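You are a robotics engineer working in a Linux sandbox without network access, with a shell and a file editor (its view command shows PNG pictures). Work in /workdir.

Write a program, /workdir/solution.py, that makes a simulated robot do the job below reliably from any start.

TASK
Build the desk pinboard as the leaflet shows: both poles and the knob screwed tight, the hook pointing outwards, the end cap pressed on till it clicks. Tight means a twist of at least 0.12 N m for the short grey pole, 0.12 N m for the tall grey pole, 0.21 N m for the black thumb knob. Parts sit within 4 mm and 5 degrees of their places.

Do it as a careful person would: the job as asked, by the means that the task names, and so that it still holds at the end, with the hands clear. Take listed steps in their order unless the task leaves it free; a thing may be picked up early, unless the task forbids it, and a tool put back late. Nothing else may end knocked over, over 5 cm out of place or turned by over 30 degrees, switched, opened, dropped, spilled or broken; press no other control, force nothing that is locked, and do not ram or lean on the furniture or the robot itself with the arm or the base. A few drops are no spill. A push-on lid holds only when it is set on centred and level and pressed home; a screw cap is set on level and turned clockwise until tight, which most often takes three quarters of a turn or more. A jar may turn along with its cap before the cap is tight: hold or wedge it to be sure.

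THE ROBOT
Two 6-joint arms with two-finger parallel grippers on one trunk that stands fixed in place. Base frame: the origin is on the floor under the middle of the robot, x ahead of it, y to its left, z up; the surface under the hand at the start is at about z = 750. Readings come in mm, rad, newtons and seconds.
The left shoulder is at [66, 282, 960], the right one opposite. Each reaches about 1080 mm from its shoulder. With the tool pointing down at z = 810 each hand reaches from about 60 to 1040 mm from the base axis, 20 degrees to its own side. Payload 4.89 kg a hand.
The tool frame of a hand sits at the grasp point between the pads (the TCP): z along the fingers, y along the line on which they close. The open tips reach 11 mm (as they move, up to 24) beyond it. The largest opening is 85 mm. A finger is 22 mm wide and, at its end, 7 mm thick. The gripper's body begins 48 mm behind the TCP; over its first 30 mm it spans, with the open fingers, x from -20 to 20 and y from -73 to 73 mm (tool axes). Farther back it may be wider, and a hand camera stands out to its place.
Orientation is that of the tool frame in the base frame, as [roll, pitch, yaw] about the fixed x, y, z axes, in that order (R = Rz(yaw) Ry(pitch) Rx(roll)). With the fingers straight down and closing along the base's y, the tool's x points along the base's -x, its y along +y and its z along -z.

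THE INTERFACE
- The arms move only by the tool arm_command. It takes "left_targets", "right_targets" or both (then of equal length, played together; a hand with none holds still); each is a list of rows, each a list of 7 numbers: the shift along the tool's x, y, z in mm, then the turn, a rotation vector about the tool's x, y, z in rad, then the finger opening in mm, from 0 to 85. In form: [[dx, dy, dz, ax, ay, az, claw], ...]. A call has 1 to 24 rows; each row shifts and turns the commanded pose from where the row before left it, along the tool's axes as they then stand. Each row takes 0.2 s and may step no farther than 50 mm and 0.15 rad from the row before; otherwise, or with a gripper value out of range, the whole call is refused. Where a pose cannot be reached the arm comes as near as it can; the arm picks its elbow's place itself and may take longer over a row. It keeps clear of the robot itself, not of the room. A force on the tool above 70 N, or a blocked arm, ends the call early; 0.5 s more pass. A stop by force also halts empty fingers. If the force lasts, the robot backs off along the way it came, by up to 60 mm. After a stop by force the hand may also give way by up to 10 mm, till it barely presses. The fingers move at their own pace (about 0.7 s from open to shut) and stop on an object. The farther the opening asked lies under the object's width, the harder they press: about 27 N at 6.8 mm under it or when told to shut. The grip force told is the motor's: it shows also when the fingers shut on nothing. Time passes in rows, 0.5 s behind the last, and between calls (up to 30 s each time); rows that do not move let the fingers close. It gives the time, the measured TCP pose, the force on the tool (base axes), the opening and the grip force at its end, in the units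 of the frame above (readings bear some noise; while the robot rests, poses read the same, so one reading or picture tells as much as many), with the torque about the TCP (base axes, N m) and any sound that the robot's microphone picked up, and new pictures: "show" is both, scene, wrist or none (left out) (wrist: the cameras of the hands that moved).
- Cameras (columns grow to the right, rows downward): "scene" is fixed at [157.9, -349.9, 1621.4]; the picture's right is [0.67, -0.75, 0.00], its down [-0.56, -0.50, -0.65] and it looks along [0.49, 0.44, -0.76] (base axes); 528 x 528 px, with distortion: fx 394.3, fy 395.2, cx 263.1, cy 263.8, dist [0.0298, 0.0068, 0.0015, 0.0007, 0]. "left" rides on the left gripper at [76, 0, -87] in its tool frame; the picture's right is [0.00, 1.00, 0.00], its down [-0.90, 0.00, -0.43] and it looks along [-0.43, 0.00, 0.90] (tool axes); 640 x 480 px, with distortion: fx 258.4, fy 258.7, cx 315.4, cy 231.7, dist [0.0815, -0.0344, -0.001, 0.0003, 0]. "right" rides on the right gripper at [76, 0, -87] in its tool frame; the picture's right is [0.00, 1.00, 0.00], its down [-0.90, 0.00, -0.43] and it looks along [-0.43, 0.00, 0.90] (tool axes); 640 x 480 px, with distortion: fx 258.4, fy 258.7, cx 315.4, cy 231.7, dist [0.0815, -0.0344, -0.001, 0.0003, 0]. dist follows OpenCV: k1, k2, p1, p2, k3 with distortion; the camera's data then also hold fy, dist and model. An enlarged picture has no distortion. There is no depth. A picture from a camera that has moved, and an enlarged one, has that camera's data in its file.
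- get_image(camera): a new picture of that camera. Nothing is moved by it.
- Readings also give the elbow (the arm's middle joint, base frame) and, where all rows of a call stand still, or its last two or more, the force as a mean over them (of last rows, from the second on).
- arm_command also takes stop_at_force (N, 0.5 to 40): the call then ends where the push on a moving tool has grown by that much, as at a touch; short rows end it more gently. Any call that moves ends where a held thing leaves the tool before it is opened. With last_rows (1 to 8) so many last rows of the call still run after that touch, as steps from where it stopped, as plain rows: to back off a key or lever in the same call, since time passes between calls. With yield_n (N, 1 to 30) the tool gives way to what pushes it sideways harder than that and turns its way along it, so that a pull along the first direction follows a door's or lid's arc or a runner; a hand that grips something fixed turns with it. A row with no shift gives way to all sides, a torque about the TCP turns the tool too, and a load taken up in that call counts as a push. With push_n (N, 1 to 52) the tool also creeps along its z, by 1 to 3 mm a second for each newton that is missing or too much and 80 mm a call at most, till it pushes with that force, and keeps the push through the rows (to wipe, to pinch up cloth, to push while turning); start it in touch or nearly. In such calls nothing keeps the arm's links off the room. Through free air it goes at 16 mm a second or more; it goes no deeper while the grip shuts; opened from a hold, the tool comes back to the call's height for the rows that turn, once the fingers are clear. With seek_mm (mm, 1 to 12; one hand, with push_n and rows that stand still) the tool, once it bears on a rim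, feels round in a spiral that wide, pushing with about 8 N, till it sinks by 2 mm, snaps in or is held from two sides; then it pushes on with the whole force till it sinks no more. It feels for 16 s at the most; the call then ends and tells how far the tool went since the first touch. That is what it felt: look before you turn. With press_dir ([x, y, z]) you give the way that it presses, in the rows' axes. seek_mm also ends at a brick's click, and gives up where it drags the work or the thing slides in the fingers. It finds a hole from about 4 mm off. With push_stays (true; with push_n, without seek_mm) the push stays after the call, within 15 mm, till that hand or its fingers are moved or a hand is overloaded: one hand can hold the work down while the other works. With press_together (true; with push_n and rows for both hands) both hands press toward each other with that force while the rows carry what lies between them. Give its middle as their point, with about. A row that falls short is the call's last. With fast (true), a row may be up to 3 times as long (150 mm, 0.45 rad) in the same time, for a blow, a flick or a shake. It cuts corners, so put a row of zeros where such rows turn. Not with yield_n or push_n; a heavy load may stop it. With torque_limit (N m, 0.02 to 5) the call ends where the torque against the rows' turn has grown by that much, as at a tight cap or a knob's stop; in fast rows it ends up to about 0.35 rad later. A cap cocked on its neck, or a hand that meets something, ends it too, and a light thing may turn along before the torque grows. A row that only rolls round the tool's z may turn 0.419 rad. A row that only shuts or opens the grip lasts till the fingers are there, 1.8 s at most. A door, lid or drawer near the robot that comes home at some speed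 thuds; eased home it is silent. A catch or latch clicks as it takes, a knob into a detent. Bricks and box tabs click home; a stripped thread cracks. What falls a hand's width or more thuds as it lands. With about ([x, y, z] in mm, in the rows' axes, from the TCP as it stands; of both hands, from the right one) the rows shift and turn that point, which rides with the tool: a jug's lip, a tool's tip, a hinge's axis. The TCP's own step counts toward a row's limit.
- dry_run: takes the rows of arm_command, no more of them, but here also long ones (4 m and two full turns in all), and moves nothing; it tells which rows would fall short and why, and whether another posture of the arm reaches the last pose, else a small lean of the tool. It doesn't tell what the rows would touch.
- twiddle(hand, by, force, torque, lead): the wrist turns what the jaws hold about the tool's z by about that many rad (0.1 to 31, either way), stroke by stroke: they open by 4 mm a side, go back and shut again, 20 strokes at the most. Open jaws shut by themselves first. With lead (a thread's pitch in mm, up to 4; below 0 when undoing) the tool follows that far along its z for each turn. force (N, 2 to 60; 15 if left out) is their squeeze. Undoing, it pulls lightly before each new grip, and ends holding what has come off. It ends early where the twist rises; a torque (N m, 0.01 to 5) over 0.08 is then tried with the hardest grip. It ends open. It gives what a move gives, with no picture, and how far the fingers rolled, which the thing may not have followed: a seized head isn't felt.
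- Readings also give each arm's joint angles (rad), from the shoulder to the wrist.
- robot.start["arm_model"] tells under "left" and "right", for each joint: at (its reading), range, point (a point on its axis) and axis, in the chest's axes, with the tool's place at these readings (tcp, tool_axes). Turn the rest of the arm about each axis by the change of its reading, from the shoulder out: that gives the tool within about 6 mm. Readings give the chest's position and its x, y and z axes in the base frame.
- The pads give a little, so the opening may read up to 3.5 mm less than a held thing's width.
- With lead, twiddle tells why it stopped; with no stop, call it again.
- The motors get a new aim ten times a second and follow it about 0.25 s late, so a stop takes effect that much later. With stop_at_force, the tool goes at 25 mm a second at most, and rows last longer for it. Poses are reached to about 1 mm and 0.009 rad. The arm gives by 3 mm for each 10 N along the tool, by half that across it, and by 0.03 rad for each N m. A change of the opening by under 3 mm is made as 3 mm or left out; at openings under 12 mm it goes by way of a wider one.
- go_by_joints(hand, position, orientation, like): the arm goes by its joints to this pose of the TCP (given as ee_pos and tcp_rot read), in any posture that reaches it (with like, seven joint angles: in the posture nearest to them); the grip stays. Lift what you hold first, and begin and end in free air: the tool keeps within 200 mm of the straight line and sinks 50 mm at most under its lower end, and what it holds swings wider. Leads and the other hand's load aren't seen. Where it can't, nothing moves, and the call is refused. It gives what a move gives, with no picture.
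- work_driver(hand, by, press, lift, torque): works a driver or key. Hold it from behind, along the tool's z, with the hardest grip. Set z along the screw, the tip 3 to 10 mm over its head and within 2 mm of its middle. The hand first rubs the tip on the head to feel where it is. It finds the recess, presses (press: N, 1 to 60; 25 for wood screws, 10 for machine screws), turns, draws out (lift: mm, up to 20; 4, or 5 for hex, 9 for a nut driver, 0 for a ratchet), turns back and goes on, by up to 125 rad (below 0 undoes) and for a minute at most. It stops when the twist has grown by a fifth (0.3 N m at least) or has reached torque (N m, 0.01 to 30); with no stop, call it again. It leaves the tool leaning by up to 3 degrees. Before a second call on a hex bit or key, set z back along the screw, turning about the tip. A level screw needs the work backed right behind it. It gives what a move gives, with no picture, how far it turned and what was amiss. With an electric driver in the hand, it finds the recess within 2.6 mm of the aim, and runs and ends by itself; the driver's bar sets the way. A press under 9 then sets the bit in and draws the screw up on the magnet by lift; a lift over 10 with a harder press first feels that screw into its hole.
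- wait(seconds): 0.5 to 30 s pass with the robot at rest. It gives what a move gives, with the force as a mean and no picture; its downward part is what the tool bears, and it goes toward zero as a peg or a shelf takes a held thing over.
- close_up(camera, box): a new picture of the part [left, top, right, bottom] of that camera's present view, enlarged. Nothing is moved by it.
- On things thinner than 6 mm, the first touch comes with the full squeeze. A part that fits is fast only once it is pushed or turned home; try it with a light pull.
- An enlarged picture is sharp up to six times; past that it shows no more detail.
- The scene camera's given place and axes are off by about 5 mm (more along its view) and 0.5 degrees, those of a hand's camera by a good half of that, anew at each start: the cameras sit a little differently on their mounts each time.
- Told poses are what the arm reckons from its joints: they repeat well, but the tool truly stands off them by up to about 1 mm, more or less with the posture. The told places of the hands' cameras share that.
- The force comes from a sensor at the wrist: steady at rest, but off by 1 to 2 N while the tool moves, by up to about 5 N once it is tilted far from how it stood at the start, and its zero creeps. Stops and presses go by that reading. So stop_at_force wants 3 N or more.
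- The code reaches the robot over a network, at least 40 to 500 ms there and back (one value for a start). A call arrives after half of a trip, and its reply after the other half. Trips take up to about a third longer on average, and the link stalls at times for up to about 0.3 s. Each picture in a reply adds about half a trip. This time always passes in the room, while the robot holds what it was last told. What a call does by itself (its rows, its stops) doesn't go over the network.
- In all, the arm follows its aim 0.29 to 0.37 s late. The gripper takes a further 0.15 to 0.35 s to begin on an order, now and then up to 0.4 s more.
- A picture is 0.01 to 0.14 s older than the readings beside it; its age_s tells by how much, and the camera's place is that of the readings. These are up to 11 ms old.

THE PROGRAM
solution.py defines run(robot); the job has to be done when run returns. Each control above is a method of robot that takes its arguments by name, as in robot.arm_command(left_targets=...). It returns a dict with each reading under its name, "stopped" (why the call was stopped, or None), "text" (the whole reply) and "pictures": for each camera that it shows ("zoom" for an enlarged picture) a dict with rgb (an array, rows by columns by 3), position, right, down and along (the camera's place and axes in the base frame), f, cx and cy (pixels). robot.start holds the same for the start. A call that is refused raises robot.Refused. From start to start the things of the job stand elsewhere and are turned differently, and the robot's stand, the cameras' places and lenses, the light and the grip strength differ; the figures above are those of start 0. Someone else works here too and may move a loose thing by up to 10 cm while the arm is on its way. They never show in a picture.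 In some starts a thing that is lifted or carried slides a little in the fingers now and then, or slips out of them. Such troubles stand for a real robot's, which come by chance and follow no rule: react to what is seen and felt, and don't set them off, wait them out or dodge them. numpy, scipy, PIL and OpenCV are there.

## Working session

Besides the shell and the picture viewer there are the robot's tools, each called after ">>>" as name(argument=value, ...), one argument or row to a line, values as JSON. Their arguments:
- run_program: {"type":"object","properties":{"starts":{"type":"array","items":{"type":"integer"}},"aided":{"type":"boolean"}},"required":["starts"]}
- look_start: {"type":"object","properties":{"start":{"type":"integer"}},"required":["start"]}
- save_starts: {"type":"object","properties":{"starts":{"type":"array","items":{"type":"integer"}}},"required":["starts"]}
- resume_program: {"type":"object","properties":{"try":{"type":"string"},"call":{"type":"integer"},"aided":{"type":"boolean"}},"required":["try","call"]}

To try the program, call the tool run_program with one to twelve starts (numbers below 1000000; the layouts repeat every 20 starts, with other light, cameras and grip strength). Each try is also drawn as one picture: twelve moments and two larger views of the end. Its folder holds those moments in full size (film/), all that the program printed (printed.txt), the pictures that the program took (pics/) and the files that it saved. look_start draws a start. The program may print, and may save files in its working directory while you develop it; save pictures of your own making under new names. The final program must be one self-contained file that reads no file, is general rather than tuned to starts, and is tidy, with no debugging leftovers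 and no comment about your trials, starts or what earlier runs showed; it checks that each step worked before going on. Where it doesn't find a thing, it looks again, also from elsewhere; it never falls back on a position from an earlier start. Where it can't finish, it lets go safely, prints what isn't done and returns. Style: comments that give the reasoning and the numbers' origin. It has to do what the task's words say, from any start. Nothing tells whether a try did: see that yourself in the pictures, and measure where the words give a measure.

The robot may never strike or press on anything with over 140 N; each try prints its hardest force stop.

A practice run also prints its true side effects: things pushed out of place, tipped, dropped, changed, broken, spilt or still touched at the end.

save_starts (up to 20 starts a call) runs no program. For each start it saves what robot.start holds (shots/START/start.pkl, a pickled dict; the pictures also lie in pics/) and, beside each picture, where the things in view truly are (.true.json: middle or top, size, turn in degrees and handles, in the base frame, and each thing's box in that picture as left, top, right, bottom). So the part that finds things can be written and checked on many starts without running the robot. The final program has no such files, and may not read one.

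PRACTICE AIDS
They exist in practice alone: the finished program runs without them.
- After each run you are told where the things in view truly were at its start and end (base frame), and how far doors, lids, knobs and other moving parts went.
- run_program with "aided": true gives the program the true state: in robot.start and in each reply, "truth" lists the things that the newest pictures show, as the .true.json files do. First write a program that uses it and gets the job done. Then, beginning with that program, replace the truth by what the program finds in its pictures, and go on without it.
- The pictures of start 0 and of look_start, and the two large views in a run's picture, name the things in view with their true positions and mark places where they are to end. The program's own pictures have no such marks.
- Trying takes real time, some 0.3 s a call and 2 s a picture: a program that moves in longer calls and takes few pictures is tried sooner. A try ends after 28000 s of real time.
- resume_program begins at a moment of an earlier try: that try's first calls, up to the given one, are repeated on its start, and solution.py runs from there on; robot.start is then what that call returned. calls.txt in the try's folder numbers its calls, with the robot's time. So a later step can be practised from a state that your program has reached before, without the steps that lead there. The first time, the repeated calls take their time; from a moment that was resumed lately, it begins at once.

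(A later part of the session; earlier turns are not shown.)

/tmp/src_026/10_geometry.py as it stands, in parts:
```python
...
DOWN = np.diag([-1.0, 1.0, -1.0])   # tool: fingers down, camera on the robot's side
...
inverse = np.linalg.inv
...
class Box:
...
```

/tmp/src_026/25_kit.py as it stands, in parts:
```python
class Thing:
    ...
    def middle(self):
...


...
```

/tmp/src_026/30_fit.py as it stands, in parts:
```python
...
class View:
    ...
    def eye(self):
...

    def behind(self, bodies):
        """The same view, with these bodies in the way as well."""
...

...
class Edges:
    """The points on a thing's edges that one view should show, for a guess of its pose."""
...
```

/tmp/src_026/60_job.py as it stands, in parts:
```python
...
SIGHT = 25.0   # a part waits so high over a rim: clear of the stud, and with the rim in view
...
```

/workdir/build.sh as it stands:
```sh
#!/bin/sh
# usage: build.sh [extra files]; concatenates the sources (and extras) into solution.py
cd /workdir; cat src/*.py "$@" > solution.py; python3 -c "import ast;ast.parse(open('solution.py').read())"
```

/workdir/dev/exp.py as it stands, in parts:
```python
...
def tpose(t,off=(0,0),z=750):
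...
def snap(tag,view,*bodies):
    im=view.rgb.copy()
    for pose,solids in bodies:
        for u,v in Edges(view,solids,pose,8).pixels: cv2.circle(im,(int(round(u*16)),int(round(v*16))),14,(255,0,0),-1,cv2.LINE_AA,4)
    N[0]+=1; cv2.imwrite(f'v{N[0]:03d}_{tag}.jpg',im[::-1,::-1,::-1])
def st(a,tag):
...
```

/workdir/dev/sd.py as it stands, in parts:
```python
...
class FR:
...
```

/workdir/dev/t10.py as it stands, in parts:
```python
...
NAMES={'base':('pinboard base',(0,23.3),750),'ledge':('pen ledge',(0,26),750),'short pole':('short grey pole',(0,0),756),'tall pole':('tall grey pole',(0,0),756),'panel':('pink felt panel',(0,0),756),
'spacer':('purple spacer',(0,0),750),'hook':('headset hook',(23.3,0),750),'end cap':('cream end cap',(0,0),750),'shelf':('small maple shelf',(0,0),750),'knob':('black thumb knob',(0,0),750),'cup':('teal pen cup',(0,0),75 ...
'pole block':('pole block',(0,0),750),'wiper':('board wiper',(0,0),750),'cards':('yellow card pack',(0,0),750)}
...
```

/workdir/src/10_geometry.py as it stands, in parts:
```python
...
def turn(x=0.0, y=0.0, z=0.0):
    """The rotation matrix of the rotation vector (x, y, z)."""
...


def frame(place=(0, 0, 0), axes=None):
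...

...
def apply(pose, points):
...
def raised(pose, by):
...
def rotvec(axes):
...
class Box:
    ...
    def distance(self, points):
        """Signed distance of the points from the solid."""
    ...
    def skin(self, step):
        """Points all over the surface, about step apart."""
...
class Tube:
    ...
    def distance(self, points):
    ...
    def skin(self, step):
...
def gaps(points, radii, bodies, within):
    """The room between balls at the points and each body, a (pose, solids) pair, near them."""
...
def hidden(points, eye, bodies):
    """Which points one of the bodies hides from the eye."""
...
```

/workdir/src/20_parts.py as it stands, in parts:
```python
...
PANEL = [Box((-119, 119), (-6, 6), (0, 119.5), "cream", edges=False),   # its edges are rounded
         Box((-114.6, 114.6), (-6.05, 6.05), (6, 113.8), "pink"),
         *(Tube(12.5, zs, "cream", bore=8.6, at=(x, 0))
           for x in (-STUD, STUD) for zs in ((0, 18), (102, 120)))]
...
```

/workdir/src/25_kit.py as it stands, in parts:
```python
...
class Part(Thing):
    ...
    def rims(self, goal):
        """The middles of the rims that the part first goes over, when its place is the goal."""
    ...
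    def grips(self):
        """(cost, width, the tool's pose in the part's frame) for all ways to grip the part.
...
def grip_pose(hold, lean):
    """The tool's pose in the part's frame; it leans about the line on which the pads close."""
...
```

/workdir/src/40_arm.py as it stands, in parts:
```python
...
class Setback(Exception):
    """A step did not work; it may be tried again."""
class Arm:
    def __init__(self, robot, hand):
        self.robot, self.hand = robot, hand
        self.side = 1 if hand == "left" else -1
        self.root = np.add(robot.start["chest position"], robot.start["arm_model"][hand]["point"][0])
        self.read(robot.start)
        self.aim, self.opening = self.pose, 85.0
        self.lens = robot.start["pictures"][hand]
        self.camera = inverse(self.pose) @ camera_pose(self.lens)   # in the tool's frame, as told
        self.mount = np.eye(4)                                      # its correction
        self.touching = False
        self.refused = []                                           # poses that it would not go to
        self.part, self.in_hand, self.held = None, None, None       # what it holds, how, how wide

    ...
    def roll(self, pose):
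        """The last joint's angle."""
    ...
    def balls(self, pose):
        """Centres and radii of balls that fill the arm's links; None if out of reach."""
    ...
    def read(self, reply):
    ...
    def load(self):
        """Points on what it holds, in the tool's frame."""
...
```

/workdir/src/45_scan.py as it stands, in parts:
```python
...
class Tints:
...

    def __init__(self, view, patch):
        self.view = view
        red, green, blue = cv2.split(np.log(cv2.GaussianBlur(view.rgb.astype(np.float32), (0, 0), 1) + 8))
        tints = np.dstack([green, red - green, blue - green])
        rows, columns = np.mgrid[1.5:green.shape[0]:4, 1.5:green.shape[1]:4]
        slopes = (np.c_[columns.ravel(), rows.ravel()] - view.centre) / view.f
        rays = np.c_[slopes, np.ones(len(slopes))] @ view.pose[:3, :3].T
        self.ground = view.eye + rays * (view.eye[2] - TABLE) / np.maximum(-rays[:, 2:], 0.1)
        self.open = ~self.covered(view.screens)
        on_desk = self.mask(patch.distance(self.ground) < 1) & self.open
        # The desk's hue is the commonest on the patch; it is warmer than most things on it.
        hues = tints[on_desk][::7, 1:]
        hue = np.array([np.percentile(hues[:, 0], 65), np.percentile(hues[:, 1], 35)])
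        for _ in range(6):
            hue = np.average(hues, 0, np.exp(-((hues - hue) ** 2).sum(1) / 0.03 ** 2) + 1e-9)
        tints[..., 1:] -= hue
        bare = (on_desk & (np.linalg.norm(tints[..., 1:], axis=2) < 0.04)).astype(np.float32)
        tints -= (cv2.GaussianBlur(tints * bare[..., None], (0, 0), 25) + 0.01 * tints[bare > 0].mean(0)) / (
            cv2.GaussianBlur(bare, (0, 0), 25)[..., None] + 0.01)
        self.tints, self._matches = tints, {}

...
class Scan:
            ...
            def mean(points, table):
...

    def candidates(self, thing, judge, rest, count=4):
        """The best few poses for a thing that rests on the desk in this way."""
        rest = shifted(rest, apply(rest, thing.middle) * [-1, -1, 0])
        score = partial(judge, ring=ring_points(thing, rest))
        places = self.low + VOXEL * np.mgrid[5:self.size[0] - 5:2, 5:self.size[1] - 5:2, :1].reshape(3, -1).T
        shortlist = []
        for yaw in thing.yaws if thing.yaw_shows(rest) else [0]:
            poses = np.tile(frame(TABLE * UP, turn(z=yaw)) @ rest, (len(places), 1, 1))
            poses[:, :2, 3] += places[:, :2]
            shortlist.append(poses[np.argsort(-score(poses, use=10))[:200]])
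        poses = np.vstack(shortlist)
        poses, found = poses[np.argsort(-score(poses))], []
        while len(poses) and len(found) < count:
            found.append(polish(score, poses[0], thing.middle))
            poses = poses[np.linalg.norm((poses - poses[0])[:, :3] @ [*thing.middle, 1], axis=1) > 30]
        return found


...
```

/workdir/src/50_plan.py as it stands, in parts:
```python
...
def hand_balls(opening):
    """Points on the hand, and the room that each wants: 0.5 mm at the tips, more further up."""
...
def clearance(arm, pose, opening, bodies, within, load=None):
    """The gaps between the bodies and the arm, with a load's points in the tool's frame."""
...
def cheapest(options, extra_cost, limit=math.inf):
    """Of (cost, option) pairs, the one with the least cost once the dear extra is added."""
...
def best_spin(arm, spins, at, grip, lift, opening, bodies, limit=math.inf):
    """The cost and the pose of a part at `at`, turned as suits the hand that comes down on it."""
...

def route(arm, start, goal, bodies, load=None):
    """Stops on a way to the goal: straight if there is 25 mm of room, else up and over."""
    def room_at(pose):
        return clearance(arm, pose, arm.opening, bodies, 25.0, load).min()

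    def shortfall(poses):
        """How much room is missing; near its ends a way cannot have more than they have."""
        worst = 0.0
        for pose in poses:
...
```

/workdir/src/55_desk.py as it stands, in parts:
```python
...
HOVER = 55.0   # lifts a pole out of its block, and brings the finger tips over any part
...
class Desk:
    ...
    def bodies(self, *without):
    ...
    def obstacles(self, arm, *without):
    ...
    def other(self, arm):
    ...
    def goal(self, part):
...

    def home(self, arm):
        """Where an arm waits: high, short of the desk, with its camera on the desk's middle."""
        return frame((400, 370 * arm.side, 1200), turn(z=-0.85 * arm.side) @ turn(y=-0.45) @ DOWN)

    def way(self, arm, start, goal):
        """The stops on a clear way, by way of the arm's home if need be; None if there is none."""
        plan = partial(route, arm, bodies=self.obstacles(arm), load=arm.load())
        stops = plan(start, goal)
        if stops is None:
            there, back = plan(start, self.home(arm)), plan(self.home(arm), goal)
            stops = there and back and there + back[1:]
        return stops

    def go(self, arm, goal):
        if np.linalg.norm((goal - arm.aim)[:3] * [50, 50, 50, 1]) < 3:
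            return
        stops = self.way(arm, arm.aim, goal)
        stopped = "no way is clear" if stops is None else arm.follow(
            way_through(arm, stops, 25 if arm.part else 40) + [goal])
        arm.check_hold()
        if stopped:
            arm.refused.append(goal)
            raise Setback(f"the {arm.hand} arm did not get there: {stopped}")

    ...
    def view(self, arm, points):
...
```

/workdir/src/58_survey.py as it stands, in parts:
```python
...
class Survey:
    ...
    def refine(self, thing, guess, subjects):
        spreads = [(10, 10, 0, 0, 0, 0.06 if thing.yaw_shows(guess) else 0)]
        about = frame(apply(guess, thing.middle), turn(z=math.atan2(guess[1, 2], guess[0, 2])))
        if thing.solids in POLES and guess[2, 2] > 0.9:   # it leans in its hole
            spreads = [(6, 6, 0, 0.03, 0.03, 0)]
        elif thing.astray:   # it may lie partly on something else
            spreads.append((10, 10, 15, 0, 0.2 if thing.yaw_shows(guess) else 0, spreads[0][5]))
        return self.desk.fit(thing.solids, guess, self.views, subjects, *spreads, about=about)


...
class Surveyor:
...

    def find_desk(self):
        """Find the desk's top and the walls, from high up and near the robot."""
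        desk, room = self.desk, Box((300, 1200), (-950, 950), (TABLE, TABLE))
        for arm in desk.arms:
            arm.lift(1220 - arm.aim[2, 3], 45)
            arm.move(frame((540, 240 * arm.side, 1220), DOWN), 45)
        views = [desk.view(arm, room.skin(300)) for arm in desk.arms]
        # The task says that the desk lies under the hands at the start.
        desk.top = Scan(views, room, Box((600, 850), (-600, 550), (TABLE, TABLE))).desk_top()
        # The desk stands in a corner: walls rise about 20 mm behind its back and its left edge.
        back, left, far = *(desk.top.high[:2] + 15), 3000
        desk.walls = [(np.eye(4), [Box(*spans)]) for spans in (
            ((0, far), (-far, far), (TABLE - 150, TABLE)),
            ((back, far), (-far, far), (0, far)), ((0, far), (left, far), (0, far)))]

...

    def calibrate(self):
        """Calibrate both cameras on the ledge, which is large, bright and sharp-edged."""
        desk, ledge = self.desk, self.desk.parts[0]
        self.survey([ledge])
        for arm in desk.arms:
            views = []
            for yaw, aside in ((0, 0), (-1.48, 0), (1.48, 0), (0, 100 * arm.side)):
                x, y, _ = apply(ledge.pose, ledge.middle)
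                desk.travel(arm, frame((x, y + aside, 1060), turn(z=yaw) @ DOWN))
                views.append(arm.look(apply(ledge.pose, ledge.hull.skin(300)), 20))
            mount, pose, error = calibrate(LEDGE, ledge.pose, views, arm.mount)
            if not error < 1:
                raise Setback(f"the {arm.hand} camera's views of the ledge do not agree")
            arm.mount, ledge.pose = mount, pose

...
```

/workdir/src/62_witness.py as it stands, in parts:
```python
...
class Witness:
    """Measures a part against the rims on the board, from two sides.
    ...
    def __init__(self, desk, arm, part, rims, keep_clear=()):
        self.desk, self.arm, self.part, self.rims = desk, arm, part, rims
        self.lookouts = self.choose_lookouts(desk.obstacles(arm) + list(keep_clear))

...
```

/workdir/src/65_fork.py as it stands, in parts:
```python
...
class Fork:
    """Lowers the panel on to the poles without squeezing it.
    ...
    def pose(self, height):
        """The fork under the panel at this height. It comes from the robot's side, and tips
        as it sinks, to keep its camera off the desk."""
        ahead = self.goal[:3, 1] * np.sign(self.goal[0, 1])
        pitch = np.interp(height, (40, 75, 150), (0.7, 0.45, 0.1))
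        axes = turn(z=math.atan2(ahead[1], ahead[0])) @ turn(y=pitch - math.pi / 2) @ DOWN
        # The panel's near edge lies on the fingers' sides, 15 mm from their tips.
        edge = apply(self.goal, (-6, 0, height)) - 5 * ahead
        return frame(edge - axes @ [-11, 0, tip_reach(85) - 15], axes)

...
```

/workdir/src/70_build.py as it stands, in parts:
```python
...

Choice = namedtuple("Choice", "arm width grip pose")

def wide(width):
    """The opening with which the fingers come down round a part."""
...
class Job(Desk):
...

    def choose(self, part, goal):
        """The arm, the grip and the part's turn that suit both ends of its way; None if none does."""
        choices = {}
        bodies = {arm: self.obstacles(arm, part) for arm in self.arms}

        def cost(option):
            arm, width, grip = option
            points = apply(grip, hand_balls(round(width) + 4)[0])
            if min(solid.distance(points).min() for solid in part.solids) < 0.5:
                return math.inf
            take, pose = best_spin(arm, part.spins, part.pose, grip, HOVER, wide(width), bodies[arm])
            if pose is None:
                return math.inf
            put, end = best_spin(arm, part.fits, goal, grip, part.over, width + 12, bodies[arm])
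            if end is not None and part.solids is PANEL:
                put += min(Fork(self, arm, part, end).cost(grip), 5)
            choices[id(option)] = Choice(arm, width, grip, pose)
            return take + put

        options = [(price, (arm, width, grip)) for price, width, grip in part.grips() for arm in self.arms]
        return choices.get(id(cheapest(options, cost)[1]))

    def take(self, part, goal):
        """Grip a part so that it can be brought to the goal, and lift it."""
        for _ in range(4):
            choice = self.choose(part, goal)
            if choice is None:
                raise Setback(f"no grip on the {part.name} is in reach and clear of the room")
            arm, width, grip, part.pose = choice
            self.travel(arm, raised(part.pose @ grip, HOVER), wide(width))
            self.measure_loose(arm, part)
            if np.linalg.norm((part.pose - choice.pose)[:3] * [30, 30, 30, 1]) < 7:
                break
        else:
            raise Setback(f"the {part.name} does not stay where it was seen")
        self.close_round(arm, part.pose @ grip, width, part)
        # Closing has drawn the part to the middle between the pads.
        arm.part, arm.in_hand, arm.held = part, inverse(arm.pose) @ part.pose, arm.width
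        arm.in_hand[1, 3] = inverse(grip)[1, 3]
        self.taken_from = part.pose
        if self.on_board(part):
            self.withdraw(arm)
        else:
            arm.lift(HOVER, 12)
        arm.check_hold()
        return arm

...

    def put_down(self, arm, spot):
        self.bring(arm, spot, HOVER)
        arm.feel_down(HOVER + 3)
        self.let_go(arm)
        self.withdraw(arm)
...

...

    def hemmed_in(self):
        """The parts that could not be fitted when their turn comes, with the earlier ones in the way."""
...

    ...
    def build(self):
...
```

```bash
cd /workdir && python3 - <<'EOF'
p='src/58_survey.py'; s=open(p).read()
s=s.replace('''        if thing.solids in POLES and guess[2, 2] > 0.9:   # it leans in its hole
            spreads = [(6, 6, 0, 0.03, 0.03, 0)]
        elif thing.astray:   # it may lie''','''        if thing.astray:   # it may lie''')
open(p,'w').write(s)
p='src/45_scan.py'; s=open(p).read()
s=s.replace('rest, count=4):','rest, count=5):')
open(p,'w').write(s)
EOF
cat > dev/trace.py <<'EOF'


# ---- dev tracing
import pickle,time,traceback,sys
LOG=open('log.txt','w')
np.set_printoptions(precision=2,suppress=True,linewidth=200)
def log(*a): print(*a,file=LOG,flush=True)
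_print=print
def print(*a,**k):
    _print(*a,**k)
    if 'file' not in k: log('PRINT',*a)
def ps(P): return 'None' if P is None else f"{P[:3,3].round(1)} r{np.degrees(rotvec(P[:3,:3]/np.linalg.norm(P[:3,:3],axis=0))).round(1)}"
N=[0]; JOB=[]; TAG=['start']; QUIET=[0]
def snap(tag,view,*bodies):
    im=view.rgb.copy()
    for pose,solids in bodies:
        for u,v in Edges(view,solids,pose,8).pixels: cv2.circle(im,(int(round(u*16)),int(round(v*16))),14,(255,0,0),-1,cv2.LINE_AA,4)
    N[0]+=1; cv2.imwrite(f'v{N[0]:03d}_{tag}.jpg',im[::-1,::-1,::-1],[1,80])
def st(a,tag):
    r=a.reply; extra=[l[:110] for l in r['text'].split('\n') if not l.startswith(('left_','right_','chest','t:','left j','right j','stopped'))]
    rel='rel '+ps(inverse(JOB[0].goal(a.part))@a.pose@a.in_hand) if a.part else ''
    log(f"    [{tag}] t{r['t']:.0f} p{a.pose[:3,3]} F{a.force} T{np.array(r[a.hand+'_ft_torque'])} w{a.width} {rel} {'STOP '+r['stopped'][:130] if r['stopped'] else ''} {extra or ''}")
def ser(solids): return [(type(s).__name__,s.__dict__) for s in solids]
def serv(v): return dict(png=cv2.imencode('.png',v.rgb)[1],f=v.f,centre=v.centre,told=v.told,pose=v.pose,screens=[(p,ser(s)) for p,s in v.screens])
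def hook(cls,name,after=None,before=None):
    f=getattr(cls,name)
    def g(self,*a,**k):
        if before: before(self,*a,**k)
        t=time.process_time(); r=f(self,*a,**k)
        if after: after(self,r,time.process_time()-t,*a,**k)
        return r
    setattr(cls,name,g)
def a_follow(s,r,dt,poses,**o):
    miss=np.linalg.norm((s.pose-poses[-1])[:3,3])
    if r or 'push_n' in o or miss>3.5 or 'heard' in s.reply['text']: st(s,f'{s.hand} n{len(poses)} {o} miss{miss:.1f}')
hook(Arm,'follow',a_follow)
hook(Arm,'grip',lambda s,r,dt,w:w==0 and st(s,'shut'))
hook(Arm,'weigh',lambda s,r,dt:s.part and log(f"    w {(inverse(JOB[0].goal(s.part))@s.pose@s.in_hand)[:3,3]} F{r[0]} T{r[1]}"))
hook(Arm,'read',lambda s,r,dt,reply:'fingers rolled' in reply['text'] and st(s,'twiddle'))
def a_fit(s,f,dt,solids,guess,views,subjects,*spreads,about=None):
    if QUIET[0]: return
    fr=sys._getframe(2); who=fr.f_code.co_name
    if who=='measure': who=fr.f_back.f_code.co_name
    what='board' if subjects[0] is s.base or len(solids)!=len(subjects[0].solids) or solids[0] is not subjects[0].solids[0] else 'part'
    tag=f"{TAG[0].replace(' ','')}_{who.replace('measure_','')}_{what}"
    d=inverse(about if about is not None else frame(guess[:3,3]))
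    log(f'  fit v{N[0]+1} {tag} sup {f.support:.2f} n{f.count} shift',ps(d@f.pose@inverse(guess)@inverse(d)))
    V=[v.behind(s.bodies(*subjects)) for v in views]
    if DUMP or f.support<.55: pickle.dump(dict(solids=ser(solids),guess=guess,views=[serv(v) for v in V],spread=spreads[-1],about=about,fit=tuple(f)),open(f'f{N[0]+1:03d}_{tag}.pkl','wb'))
    for v in V: snap(tag,v,(f.pose,solids))
DUMP=False
hook(Desk,'fit',a_fit)
def state(job):
    return dict(things=[(t.pose,t.astray) for t in job.things],built=[p.name for p in job.built],top=ser([job.top]),walls=[(p,ser(s)) for p,s in job.walls],
        arms=[dict(aim=a.aim,opening=a.opening,mount=a.mount,camera=a.camera,touching=a.touching,in_hand=a.in_hand,part=a.part and a.part.name,held=a.held) for a in job.arms])
def b_survey(s,desk,views):
    QUIET[0]=1; pickle.dump(dict(state(desk),views=[serv(v) for v in views]),open(f'survey{N[0]+1:03d}.pkl','wb')); s.old={t:t.pose for t in desk.things}
def a_survey(s,r,dt,desk,views):
    QUIET[0]=0
    log(f'SURVEY v{N[0]+1} {dt:.0f}s missing:',[t.name for t in desk.things if t not in s.found+[desk.rest]],'; '.join(f'{t.name} {ps(t.pose)}' for t in s.found if t.astray or s.old[t] is not None and np.linalg.norm((t.pose-s.old[t])[:3,3])>8))
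    for v in views: snap('survey',v,*[t.body for t in s.found])
hook(Survey,'__init__',a_survey,b_survey)
hook(Job,'__init__',lambda s,r,dt,robot:JOB.append(s))
hook(Surveyor,'find_desk',lambda s,r,dt:log('desk',s.desk.top.low,s.desk.top.high))
hook(Surveyor,'calibrate',lambda s,r,dt:log('cal',*[ps(a.mount) for a in s.desk.arms]))
def a_choose(s,r,dt,part,goal):
    if sys._getframe(2).f_code.co_name=='take':
        log(f'  choose {part.name}:',r and f'{r.arm.hand} w{r.width} grip {r.grip[:3,3].round()} lean {math.degrees(math.acos(min(1,-r.grip[2,2]))):.0f} roll {r.arm.roll(r.pose@r.grip):.2f} at {r.pose[:3,3].round()}',f'({dt:.1f}s)')
hook(Job,'choose',a_choose)
hook(Job,'hemmed_in',lambda s,r,dt:log('hemmed',[p.name for p in r],f'{dt:.0f}s'))
hook(Job,'put_down',lambda s,r,dt,arm,spot:log('put down',ps(spot)))
hook(Witness,'choose_lookouts',lambda s,r,dt,b:log(f'  lookouts {s.arm.hand}',*[((P@s.arm.camera)[:3,3]-s.rims.mean(0)).round() for P in r],f'({dt:.1f}s)'))
hook(Witness,'sight',lambda s,r,dt,*a:log('  SIGHT' if s.desk.other(s.arm).part else '  INSPECT',s.part.name,ps(inverse(s.desk.goal(s.part))@r)))
hook(Fork,'rings',lambda s,r,dt,sp:log(f'  RINGS h{s.height:.0f} shift{s.shift[:2]}',r[0][0],r[0][1],f'{r[1]:.2f} w{s.guide.width}'))
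def b_fit_on(s,part):
    TAG[0]=part.name; t=s.robot.wait(seconds=0.5)['t']; log('=====',part.name,f't{t:.0f}')
    f=f'state_{part.name.replace(" ","")}.pkl'
    if not __import__('os').path.exists(f): pickle.dump(dict(state(s),t=t),open(f,'wb'))
hook(Job,'fit_on',None,b_fit_on)
hook(Job,'regrip',None,lambda s,p:log('  REGRIP'))
hook(Job,'finish',None,lambda s:log('FINISH',f"t{s.arms[0].reply['t']:.0f} cpu{time.process_time():.0f}"))
EOF
./build.sh dev/trace.py
cat > dev/t14.py <<'EOF'
# offline planner test from truth
from t10 import *
import json
def truth(n):
    T={}
    for f in glob.glob(f'/workdir/shots/{n}/**/*.true.json',recursive=True):
        d=json.load(open(f)); d=d if isinstance(d,list) else d.get('things',d)
        T.update({t['name']:t for t in d})
    return T
def from_truth(n):
    job=Job(FR(n)); T=truth(n); w=T['board wiper']['centre'] if 'board wiper' in T else [610,-485]
    for t in job.things:
        if t.name in NAMES and NAMES[t.name][0] in T: m,o,z=NAMES[t.name]; t.pose=tpose(T[m],o,z)
    L=[t for t in job.things if t.name=='leaflet']
    if 'pinboard leaflet' in T: L[0].pose=tpose(T['pinboard leaflet'],(0,-68))@L[0].rests[0]
    L[1].pose=frame((w[0]+233,w[1]-195,750),turn(z=-math.pi/2))@L[1].rests[0]
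    job.rest.pose=raised(job.parts[3].pose,-6); job.top=Box((w[0]-112,w[0]+360),(-950,w[1]+1060),(750,750))
    back,left,far=*(job.top.high[:2]+15),3000
    job.walls=[(np.eye(4),[Box(*s)]) for s in (((0,far),(-far,far),(600,750)),((back,far),(-far,far),(0,far)),((0,far),(left,far),(0,far)))]
    for a in job.arms: a.aim=a.pose=job.home(a)
    return job
if __name__=='__main__':
  for n in map(int,sys.argv[1:]):
    job=from_truth(n); out=[]; t=time.time()
    for part in job.parts:
        for a in job.arms: a.aim=a.pose=job.home(a); a.part=None
        try:
            c=job.choose(part,job.goal(part))
            if c is None: raise Setback('no grip')
            arm,width,grip,start=c
            c2,g=best_spin(arm,part.fits,job.goal(part),grip,part.over,width+12,job.obstacles(arm,part))
            o=f"{part.name[:5]} {arm.hand[0]}{math.degrees(math.acos(min(1,-grip[2,2]))):.0f}"
            if part.solids is PANEL: o+=f' fork{Fork(job,arm,part,g).cost(grip):.1f}'
            arm.opening=wide(width)
            if job.way(arm,arm.aim,raised(start@grip,HOVER)) is None: o+=' NOWAY1'
            arm.part,arm.in_hand,arm.width,arm.opening=part,inverse(grip),width,0; w=job.other(arm)
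            arm.aim=arm.pose=raised(start@grip,HOVER)
            if job.way(arm,arm.aim,raised(g@grip,part.over)) is None: o+=' NOWAY2'
            arm.aim=arm.pose=raised(g@grip,part.over); R=part.rims(g)
            W=Witness(job,w,part,R,arm.bodies(g@grip,10))
            points=(R[:,None]+Box((-9,9),(-9,9),(2,12)).skin(20)).reshape(-1,3)
            E=[(P@w.camera)[:3,3] for P in W.lookouts]; b=[math.degrees(math.atan2(*(R.mean(0)-e)[1::-1])) for e in E]
            bl=max(hidden(points,e,job.bodies()+arm.bodies(arm.aim)).mean() for e in E)
            o+=f" {abs(b[0]-b[1]):.0f}"+(f"!{bl:.1f}" if bl>.2 else '')
            if part.solids is PANEL:
                F=Fork(job,arm,part,g); arm.aim=arm.pose=raised(g@grip,F.height+2.5)
                if any(job.way(w,P,raised(F.pose(F.height),-12)@frame((0,0,-45))) is None for P in W.lookouts): o+=' NOWAY3'
            out.append(o)
        except Setback as e: out.append(part.name+' FAIL '+str(e)[:20])
        for a in job.arms: a.part=None; a.opening=a.width=85
        part.pose=job.goal(part); job.built.append(part)
    print(n,' | '.join(out),f'{time.time()-t:.0f}s',flush=True)
EOF
cd dev; (OMP_NUM_THREADS=1 python3 t14.py 0 1 2 3 4 5 6 7 8 9 > /tmp/a.txt 2>&1 & OMP_NUM_THREADS=1 python3 t14.py 10 11 12 13 14 15 16 17 18 19 > /tmp/b.txt 2>&1; wait; cat /tmp/a.txt /tmp/b.txt)
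```

```text
0 ledge l0 75 | short r0 90 | tall  r0 105 | panel l10 fork1.6 105 | space r0 75 | hook l20 90 | end c r0 120 | shelf l0 105!1.0 | knob r0 75 | cup l30 60 26s
1 ledge l0 75 | short l0 105 | tall  r0 105 | panel l10 fork1.6 105 | space r0 60 | hook l20 90 | end c l0 75 | shelf l10 90!1.0 | knob r0 90 | cup l10 30 25s
2 ledge l0 75 | short r0 90 | tall  r0 105 | panel l10 fork1.6 105 | space r0 NOWAY1 NOWAY2 90 | hook l0 60 | end c l0 75 | shelf l0 90!1.0 | knob r0 90 | cup l20 45 31s
3 ledge l0 90!0.4 | short r0 90 | tall  r0 105 | panel l10 fork1.6 105 | space r0 90 | hook l20 90 | end c r0 120 | shelf l10 90!1.0 | knob r0 90 | cup l10 60 25s
4 ledge l0 90!0.2 | short l10 90 | tall  r0 105 | panel l10 fork1.6 105 | space r0 105 | hook l10 60 | end c l0 60 | shelf l0 105!1.0 | knob r0 90 | cup l10 75 21s
5 ledge l0 75 | short r0 60 | tall  r0 105 | panel l10 fork1.6 105 | space r0 90 | hook l0 90 | end c r0 45 | shelf l0 105!1.0 | knob r0 105 | cup l30 45 24s
6 ledge l0 105 | short r10 45 | tall  r0 105 | panel l10 fork1.6 105 | spacer FAIL no grip | hook l0 75 | end c l0 NOWAY1 90 | shelf l10 90!1.0 | knob r0 75 | cup l10 60 30s
7 ledge l0 90!0.2 | short l0 105 | tall  r0 105 | panel l10 fork1.6 105 | space r0 90 | hook l20 90 | end c l0 90 | shelf l10 105!1.0 | knob r0 90 | cup l30 60 22s
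8 ledge l0 60 | short r0 105 | tall  r0 105 | panel l0 forkinf 30 | space r0 90 | hook l0 45 | end c r0 105 | shelf l0 90!1.0 | knob r0 120 | cup l20 0 28s
9 ledge l0 75 | short r0 60 | tall  r0 105 | panel l10 fork1.6 105 | space r0 90 | hook l0 90 | end c r0 45 | shelf l0 105!1.0 | knob r0 105 | cup l30 45 28s
10 ledge l0 75 | short r0 105 | tall  r0 75 | panel l10 fork0.7 0 | space r0 75!0.2 | hook l0 105!0.2 | end c r0 105 | shelf l0 105!1.0 | knob r0 75 | cup l30 0 26s
11 ledge l0 60 | short r0 105 | tall  r0 105 | panel l10 fork0.7 30!0.2 | space r0 105 | hook l10 90 | end c r0 90 | shelf l0 105!1.0 | knob r0 120 | cup FAIL no grip 27s
12 ledge r0 105 | short r10 105 | tall  r0 105 | panel l10 fork1.6 105 | spacer FAIL no grip | hook l0 75 | end c l0 90 | shelf l0 105!1.0 | knob r0 75 | cup l10 60 24s
13 ledge l0 90 | short l0 105 | tall  r0 105 | panel l10 fork1.6 105 | space r0 90 | hook l30 75 | end c r10 105 | shelf l0 105!1.0 | knob r20 90 | cup l10 60 25s
14 ledge r0 105 | short r0 75 | tall  r0 105 | panel l10 fork1.6 105 | space r0 90 | hook l0 90 | end c r0 60 | shelf l0 105!1.0 | knob r0 105 | cup l20 30 22s
15 ledge l0 90 | short l0 105 | tall  r0 105 | panel l10 fork1.6 105 | space r0 105 | hook l0 75 | end c l10 90 | shelf l0 105!1.0 | knob r0 90 | cup l10 60 21s
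16 ledge l0 90!0.2 | short l0 105 | tall  r0 105 | panel l10 fork1.6 105 | space r0 105 | hook l30 60 | end c l20 60 | shelf l0 105!1.0 | knob r0 90 | cup l30 60 20s
17 ledge l0 75!0.2 | short r0 75 | tall  r0 105 | panel l10 fork1.6 105 | space r0 90 | hook l10 90 | end c r0 45 | shelf l0 105!1.0 | knob r0 75 | cup l10 45 24s
18 ledge l0 90!0.2 | short l20 75 | tall  r0 105 | panel l10 fork1.6 105 | space r0 105 | hook l0 75 | end c l0 90 | shelf l0 105!1.0 | knob r0 90 | cup l20 45 22s
19 ledge l0 90 | short l0 105 | tall  r0 105 | panel l10 fork1.6 105 | spacer FAIL no grip | hook l0 90 | end c l0 75 | shelf l0 105!1.0 | knob r0 105 | cup l10 45 22s
```

```bash
cd /workdir/dev && cat > t15.py <<'EOF'
from t14 import *
def upto(n,k):
    job=from_truth(n)
    for p in job.parts[:k]: p.pose=job.goal(p); job.built.append(p)
    return job,job.parts[k]
def detail(job,arm,pose,opening,extra=(),load=None,without=()):
    names=[t.name for t in job.things if t.pose is not None and t not in without]+['desk','back','left']+['x%d'%i for i in range(len(extra))]
    B=job.bodies(*without)+job.walls+list(extra); L=arm.balls(pose)
    if L is None: return 'unreach'
    pts,r=hand_balls(round(opening)); o=[]
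    for nme,b in zip(names,B):
        h=gaps(apply(pose,pts),r,[b],25.).min(); l=gaps(L[0],L[1],[b],25.).min()
        if min(h,l)<14: o.append(f'{nme} h{h:.0f} l{l:.0f}')
    return ', '.join(o)
if __name__=='__main__':
  for n in (0,8,10):
    job,part=upto(n,3)
    for guide in job.arms:
      for lean in (0,):
        grip=grip_pose(part.holds[0],lean); c,g=best_spin(guide,part.fits,job.goal(part),grip,part.over,24,job.obstacles(guide,part))
        if g is None: print(n,guide.hand,'none'); continue
        F=Fork(job,guide,part,g); print(n,guide.hand,lean,F.cost(grip))
        for h in (186,110,60,38): print('   ',h,detail(job,F.arm,F.pose(h),85,guide.bodies(raised(g@grip,h),10),without=[part]),'|',detail(job,F.arm,F.pose(h)@frame((0,0,-60)),85,guide.bodies(raised(g@grip,h),10),without=[part]))
  for n,k in ((2,4),(6,6)):
    job,part=upto(n,k); c=job.choose(part,job.goal(part)); print(n,part.name,c.pose[:3,3],job.base.pose[:3,3])
    for h in (0,55,100,150,200,250,300): print('   ',h,detail(job,c.arm,raised(c.pose@c.grip,h),wide(c.width),without=[part]))
  job,part=upto(11,9); print(part.pose[:3,3],job.goal(part)[:3,3])
  for arm in job.arms:
    for price,w,grip in list(part.grips())[:11]:
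        a=best_spin(arm,part.spins,part.pose,grip,HOVER,wide(w),job.obstacles(arm,part))[0]; b=best_spin(arm,part.fits,job.goal(part),grip,part.over,w+12,job.obstacles(arm,part))[0]
        print(arm.hand,round(price,2),round(a,1),round(b,1),end=' | ')
EOF
python3 t15.py
```

```text
0 left 0 inf
    186  | 
    110 spacer h25 l1 | 
    60 x0 h13 l25 | 
    38 ledge h1 l25, x0 h-1 l25 | 
0 right 0 inf
    186  | 
    110  | 
    60 x0 h13 l25 | 
    38 ledge h1 l25, x0 h-1 l25 | 
8 left 0 inf
    186  | 
    110 spacer h25 l2 | 
    60 x0 h13 l25 | 
    38 ledge h11 l25, x0 h-1 l25 | 
8 right 0 inf
    186  | 
    110  | 
    60 x0 h13 l25 | 
    38 ledge h11 l25, x0 h-1 l25 | 
10 left 0 inf
    186  | 
    110  | 
    60 x0 h13 l25 | 
    38 ledge h11 l25, x0 h-1 l25 | 
10 right 0 inf
    186  | 
    110  | 
    60 x0 h13 l25 | 
    38 ledge h11 l25, x0 h-1 l25 | 
2 spacer [ 721. -380.  750.] [593.3  43.  750. ]
    0 leaflet h9 l11
    55 leaflet h8 l19
    100 leaflet h1 l25
    150 leaflet h-4 l25
    200 leaflet h-2 l25
    250 
    300 
6 end cap [ 713. -159.  750.] [735.3  50.  750. ]
    0 desk h5 l25
    55 
    100 
    150 
    200 
    250 unreach
    300 unreach
[774. 501. 750.] [ 691.96 -120.21  768.  ]
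left 0.0 inf 1.7 | left 0.17 inf 0.6 | left 0.17 inf 1.6 | left 0.35 inf 0.7 | left 0.35 inf inf | left 0.52 0.8 inf | left 0.52 0.8 inf | left 0.7 0.9 inf | left 0.7 0.8 inf | left 0.87 1.0 inf | left 0.87 0.9 inf | right 0.0 inf 1.6 | right 0.17 inf 0.5 | right 0.17 inf 1.6 | right 0.35 inf 0.6 | right 0.35 inf inf | right 0.52 inf inf | right 0.52 inf inf | right 0.7 inf inf | right 0.7 inf inf | right 0.87 inf inf | right 0.87 inf inf | 
```

```bash
cd /workdir && python3 - <<'EOF'
p='src/40_arm.py'; s=open(p).read()
s=s.replace('''        self.aim, self.opening = self.pose, 85.0
''','''        self.aim, self.opening = self.pose, 85.0
        # Where it waits: high, short of the desk, with its camera on the desk's middle.
        self.home = frame((400, 370 * self.side, 1200), turn(z=-0.85 * self.side) @ turn(y=-0.45) @ DOWN)
''',1)
open(p,'w').write(s)

p='src/50_plan.py'; s=open(p).read()
s=s.replace('def route(arm, start, goal, bodies, load=None):','def route(arm, start, goal, opening, bodies, load):')
s=s.replace('return clearance(arm, pose, arm.opening, bodies, 25.0, load).min()','return clearance(arm, pose, opening, bodies, 25.0, load).min()')
s+='''

def clear_way(arm, start, goal, opening, bodies, load=None):
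    """The stops on a clear way, by way of the arm's home if need be; None if there is none."""
    plan = partial(route, arm, opening=opening, bodies=bodies, load=load)
    stops = plan(start, goal)
    if stops is None and start is not arm.home and goal is not arm.home:
        there, back = plan(start, arm.home), plan(arm.home, goal)
        stops = there and back and there + back[1:]
    return stops
'''
open(p,'w').write(s)

p='src/55_desk.py'; s=open(p).read()
a=s.index('    def home(self, arm):'); b=s.index('    def go(self, arm, goal):')
s=s[:a]+'''    def way(self, arm, start, goal):
        return clear_way(arm, start, goal, arm.opening, self.obstacles(arm), arm.load())

'''+s[b:]
s=s.replace('self.home(arm)','arm.home')
open(p,'w').write(s)

p='src/65_fork.py'; s=open(p).read()
s=s.replace("pitch = np.interp(height, (40, 75, 150), (0.7, 0.45, 0.1))","pitch = np.interp(height, (self.LOWEST, 186), (0.7, 0.1))")
s=s.replace("to keep its camera off the desk","to keep its camera and wrist over the things on the desk")
open(p,'w').write(s)

p='src/70_build.py'; s=open(p).read()
s=s.replace('Choice = namedtuple("Choice", "arm width grip pose")','Choice = namedtuple("Choice", "arm width grip pose goal")')
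a=s.index('    def choose(self, part, goal):'); b=s.index('    def take(self, part, goal):')
s=s[:a]+'''    def best_grip(self, part, goal, bodies):
        """The arm, the grip and the part's turns that suit both ends of its way."""
        choices = {}

        def cost(option):
            arm, width, grip = option
            points = apply(grip, hand_balls(round(width) + 4)[0])
            if min(solid.distance(points).min() for solid in part.solids) < 0.5:
                return math.inf
            take, pose = best_spin(arm, part.spins, part.pose, grip, HOVER, wide(width), bodies[arm])
            if pose is None:
                return math.inf
            put, end = best_spin(arm, part.fits, goal, grip, part.over, width + 12, bodies[arm])
            if end is not None and part.solids is PANEL:
                put += min(Fork(self, arm, part, end).cost(grip), 5)
            choices[id(option)] = Choice(arm, width, grip, pose, end)
            return take + put

        options = [(price, (arm, width, grip)) for price, width, grip in part.grips() for arm in self.arms]
        return choices.get(id(cheapest(options, cost)[1]))

    def choose(self, part, goal):
        """The best grip for which the ways to the part and on to the goal are clear; None if none is."""
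        bodies = {arm: self.obstacles(arm, part) for arm in self.arms}
        for _ in range(6):
            choice = self.best_grip(part, goal, bodies)
            if choice is None:
                return None
            arm, width, grip, pose, end = choice
            first, last = raised(pose @ grip, HOVER), raised(end @ grip, part.over)
            load = apply(inverse(grip), skin(part.solids, 12))
            if not clear_way(arm, arm.home, first, wide(width), bodies[arm]):
                arm.refused.append(first)
            elif not clear_way(arm, first, last, width, bodies[arm], load):
                arm.refused += [first, last]
            else:
                return choice
        return None

'''+s[b:]
s=s.replace("arm, width, grip, part.pose = choice\n","arm, width, grip, part.pose, _ = choice\n")
open(p,'w').write(s)
EOF
cd dev; sed -i 's/job.home(a)/a.home/g; s/arm,width,grip,start=c/arm,width,grip,start,_=c/' t14.py; (OMP_NUM_THREADS=1 python3 t14.py 0 1 2 3 4 5 6 7 8 9 > /tmp/a.txt 2>&1 & OMP_NUM_THREADS=1 python3 t14.py 10 11 12 13 14 15 16 17 18 19 > /tmp/b.txt 2>&1; wait; cat /tmp/a.txt /tmp/b.txt | sed 's/ledge.*| panel/panel/')
```

```text
0 panel l10 fork1.6 105 | space r0 75 | hook l20 90 | end c r0 120 | shelf l0 105!1.0 | knob r0 75 | cup l30 60 38s
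1 panel l10 fork1.6 105 | space r0 60 | hook l20 90 | end c l0 75 | shelf l10 90!1.0 | knob r0 90 | cup l10 30 37s
2 panel l10 fork1.6 105 | space r10 90 | hook l0 60 | end c l0 75 | shelf l0 90!1.0 | knob r0 90 | cup l20 45 39s
3 panel l10 fork1.6 105 | space r0 90 | hook l20 90 | end c r0 120 | shelf l10 90!1.0 | knob r0 90 | cup l10 60 29s
4 panel l10 fork1.6 105 | space r0 105 | hook l10 60 | end c l0 60 | shelf l0 105!1.0 | knob r0 90 | cup l10 75 25s
5 panel l10 fork1.6 105 | space r0 90 | hook l0 90 | end c r0 45 | shelf l0 105!1.0 | knob r0 105 | cup l30 45 29s
6 panel l10 fork1.6 105 | spacer FAIL no grip | hook l0 75 | end c r10 45 | shelf l10 90!1.0 | knob r0 75 | cup l10 60 44s
7 panel l10 fork1.6 105 | space r0 90 | hook l20 90 | end c l0 90 | shelf l10 105!1.0 | knob r0 90 | cup l30 60 34s
8 panel l10 fork0.7 30 | space r0 90 | hook l0 45 | end c r0 105 | shelf l0 90!1.0 | knob r0 120 | cup l20 0 38s
9 panel l10 fork1.6 105 | space r0 90 | hook l0 90 | end c r0 45 | shelf l0 105!1.0 | knob r0 105 | cup l30 45 32s
10 panel l10 fork0.7 0 | space r0 75!0.2 | hook l0 105!0.2 | end c r0 105 | shelf l0 105!1.0 | knob r0 75 | cup l30 0 40s
11 panel l10 fork0.7 30!0.2 | space r0 105 | hook l10 90 | end c r0 90 | shelf l0 105!1.0 | knob r0 120 | cup FAIL no grip 38s
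12 panel l10 fork1.6 105 | spacer FAIL no grip | hook l0 75 | end c l0 90 | shelf l0 105!1.0 | knob r0 75 | cup l10 60 28s
13 panel l10 fork1.6 105 | space r0 90 | hook l30 75 | end c r10 105 | shelf l0 105!1.0 | knob r20 90 | cup l10 60 28s
14 panel l10 fork1.6 105 | space r0 90 | hook l0 90 | end c r0 60 | shelf l0 105!1.0 | knob r0 105 | cup l20 30 26s
15 panel l10 fork1.6 105 | space r0 105 | hook l0 75 | end c l10 90 | shelf l0 105!1.0 | knob r0 90 | cup l10 60 26s
16 panel l10 fork1.6 105 | space r0 105 | hook l30 60 | end c l20 60 | shelf l0 105!1.0 | knob r0 90 | cup l30 60 24s
17 panel l10 fork1.6 105 | space r0 90 | hook l10 90 | end c r0 45 | shelf l0 105!1.0 | knob r0 75 | cup l10 45 32s
18 panel l10 fork1.6 105 | space r0 105 | hook l0 75 | end c l0 90 | shelf l0 105!1.0 | knob r0 90 | cup l20 45 30s
19 panel l10 fork1.6 105 | spacer FAIL no grip | hook l0 90 | end c l0 75 | shelf l0 105!1.0 | knob r0 105 | cup l10 45 28s
```

```bash
cd /workdir && ./build.sh dev/trace.py
```

```text
(no output)
```

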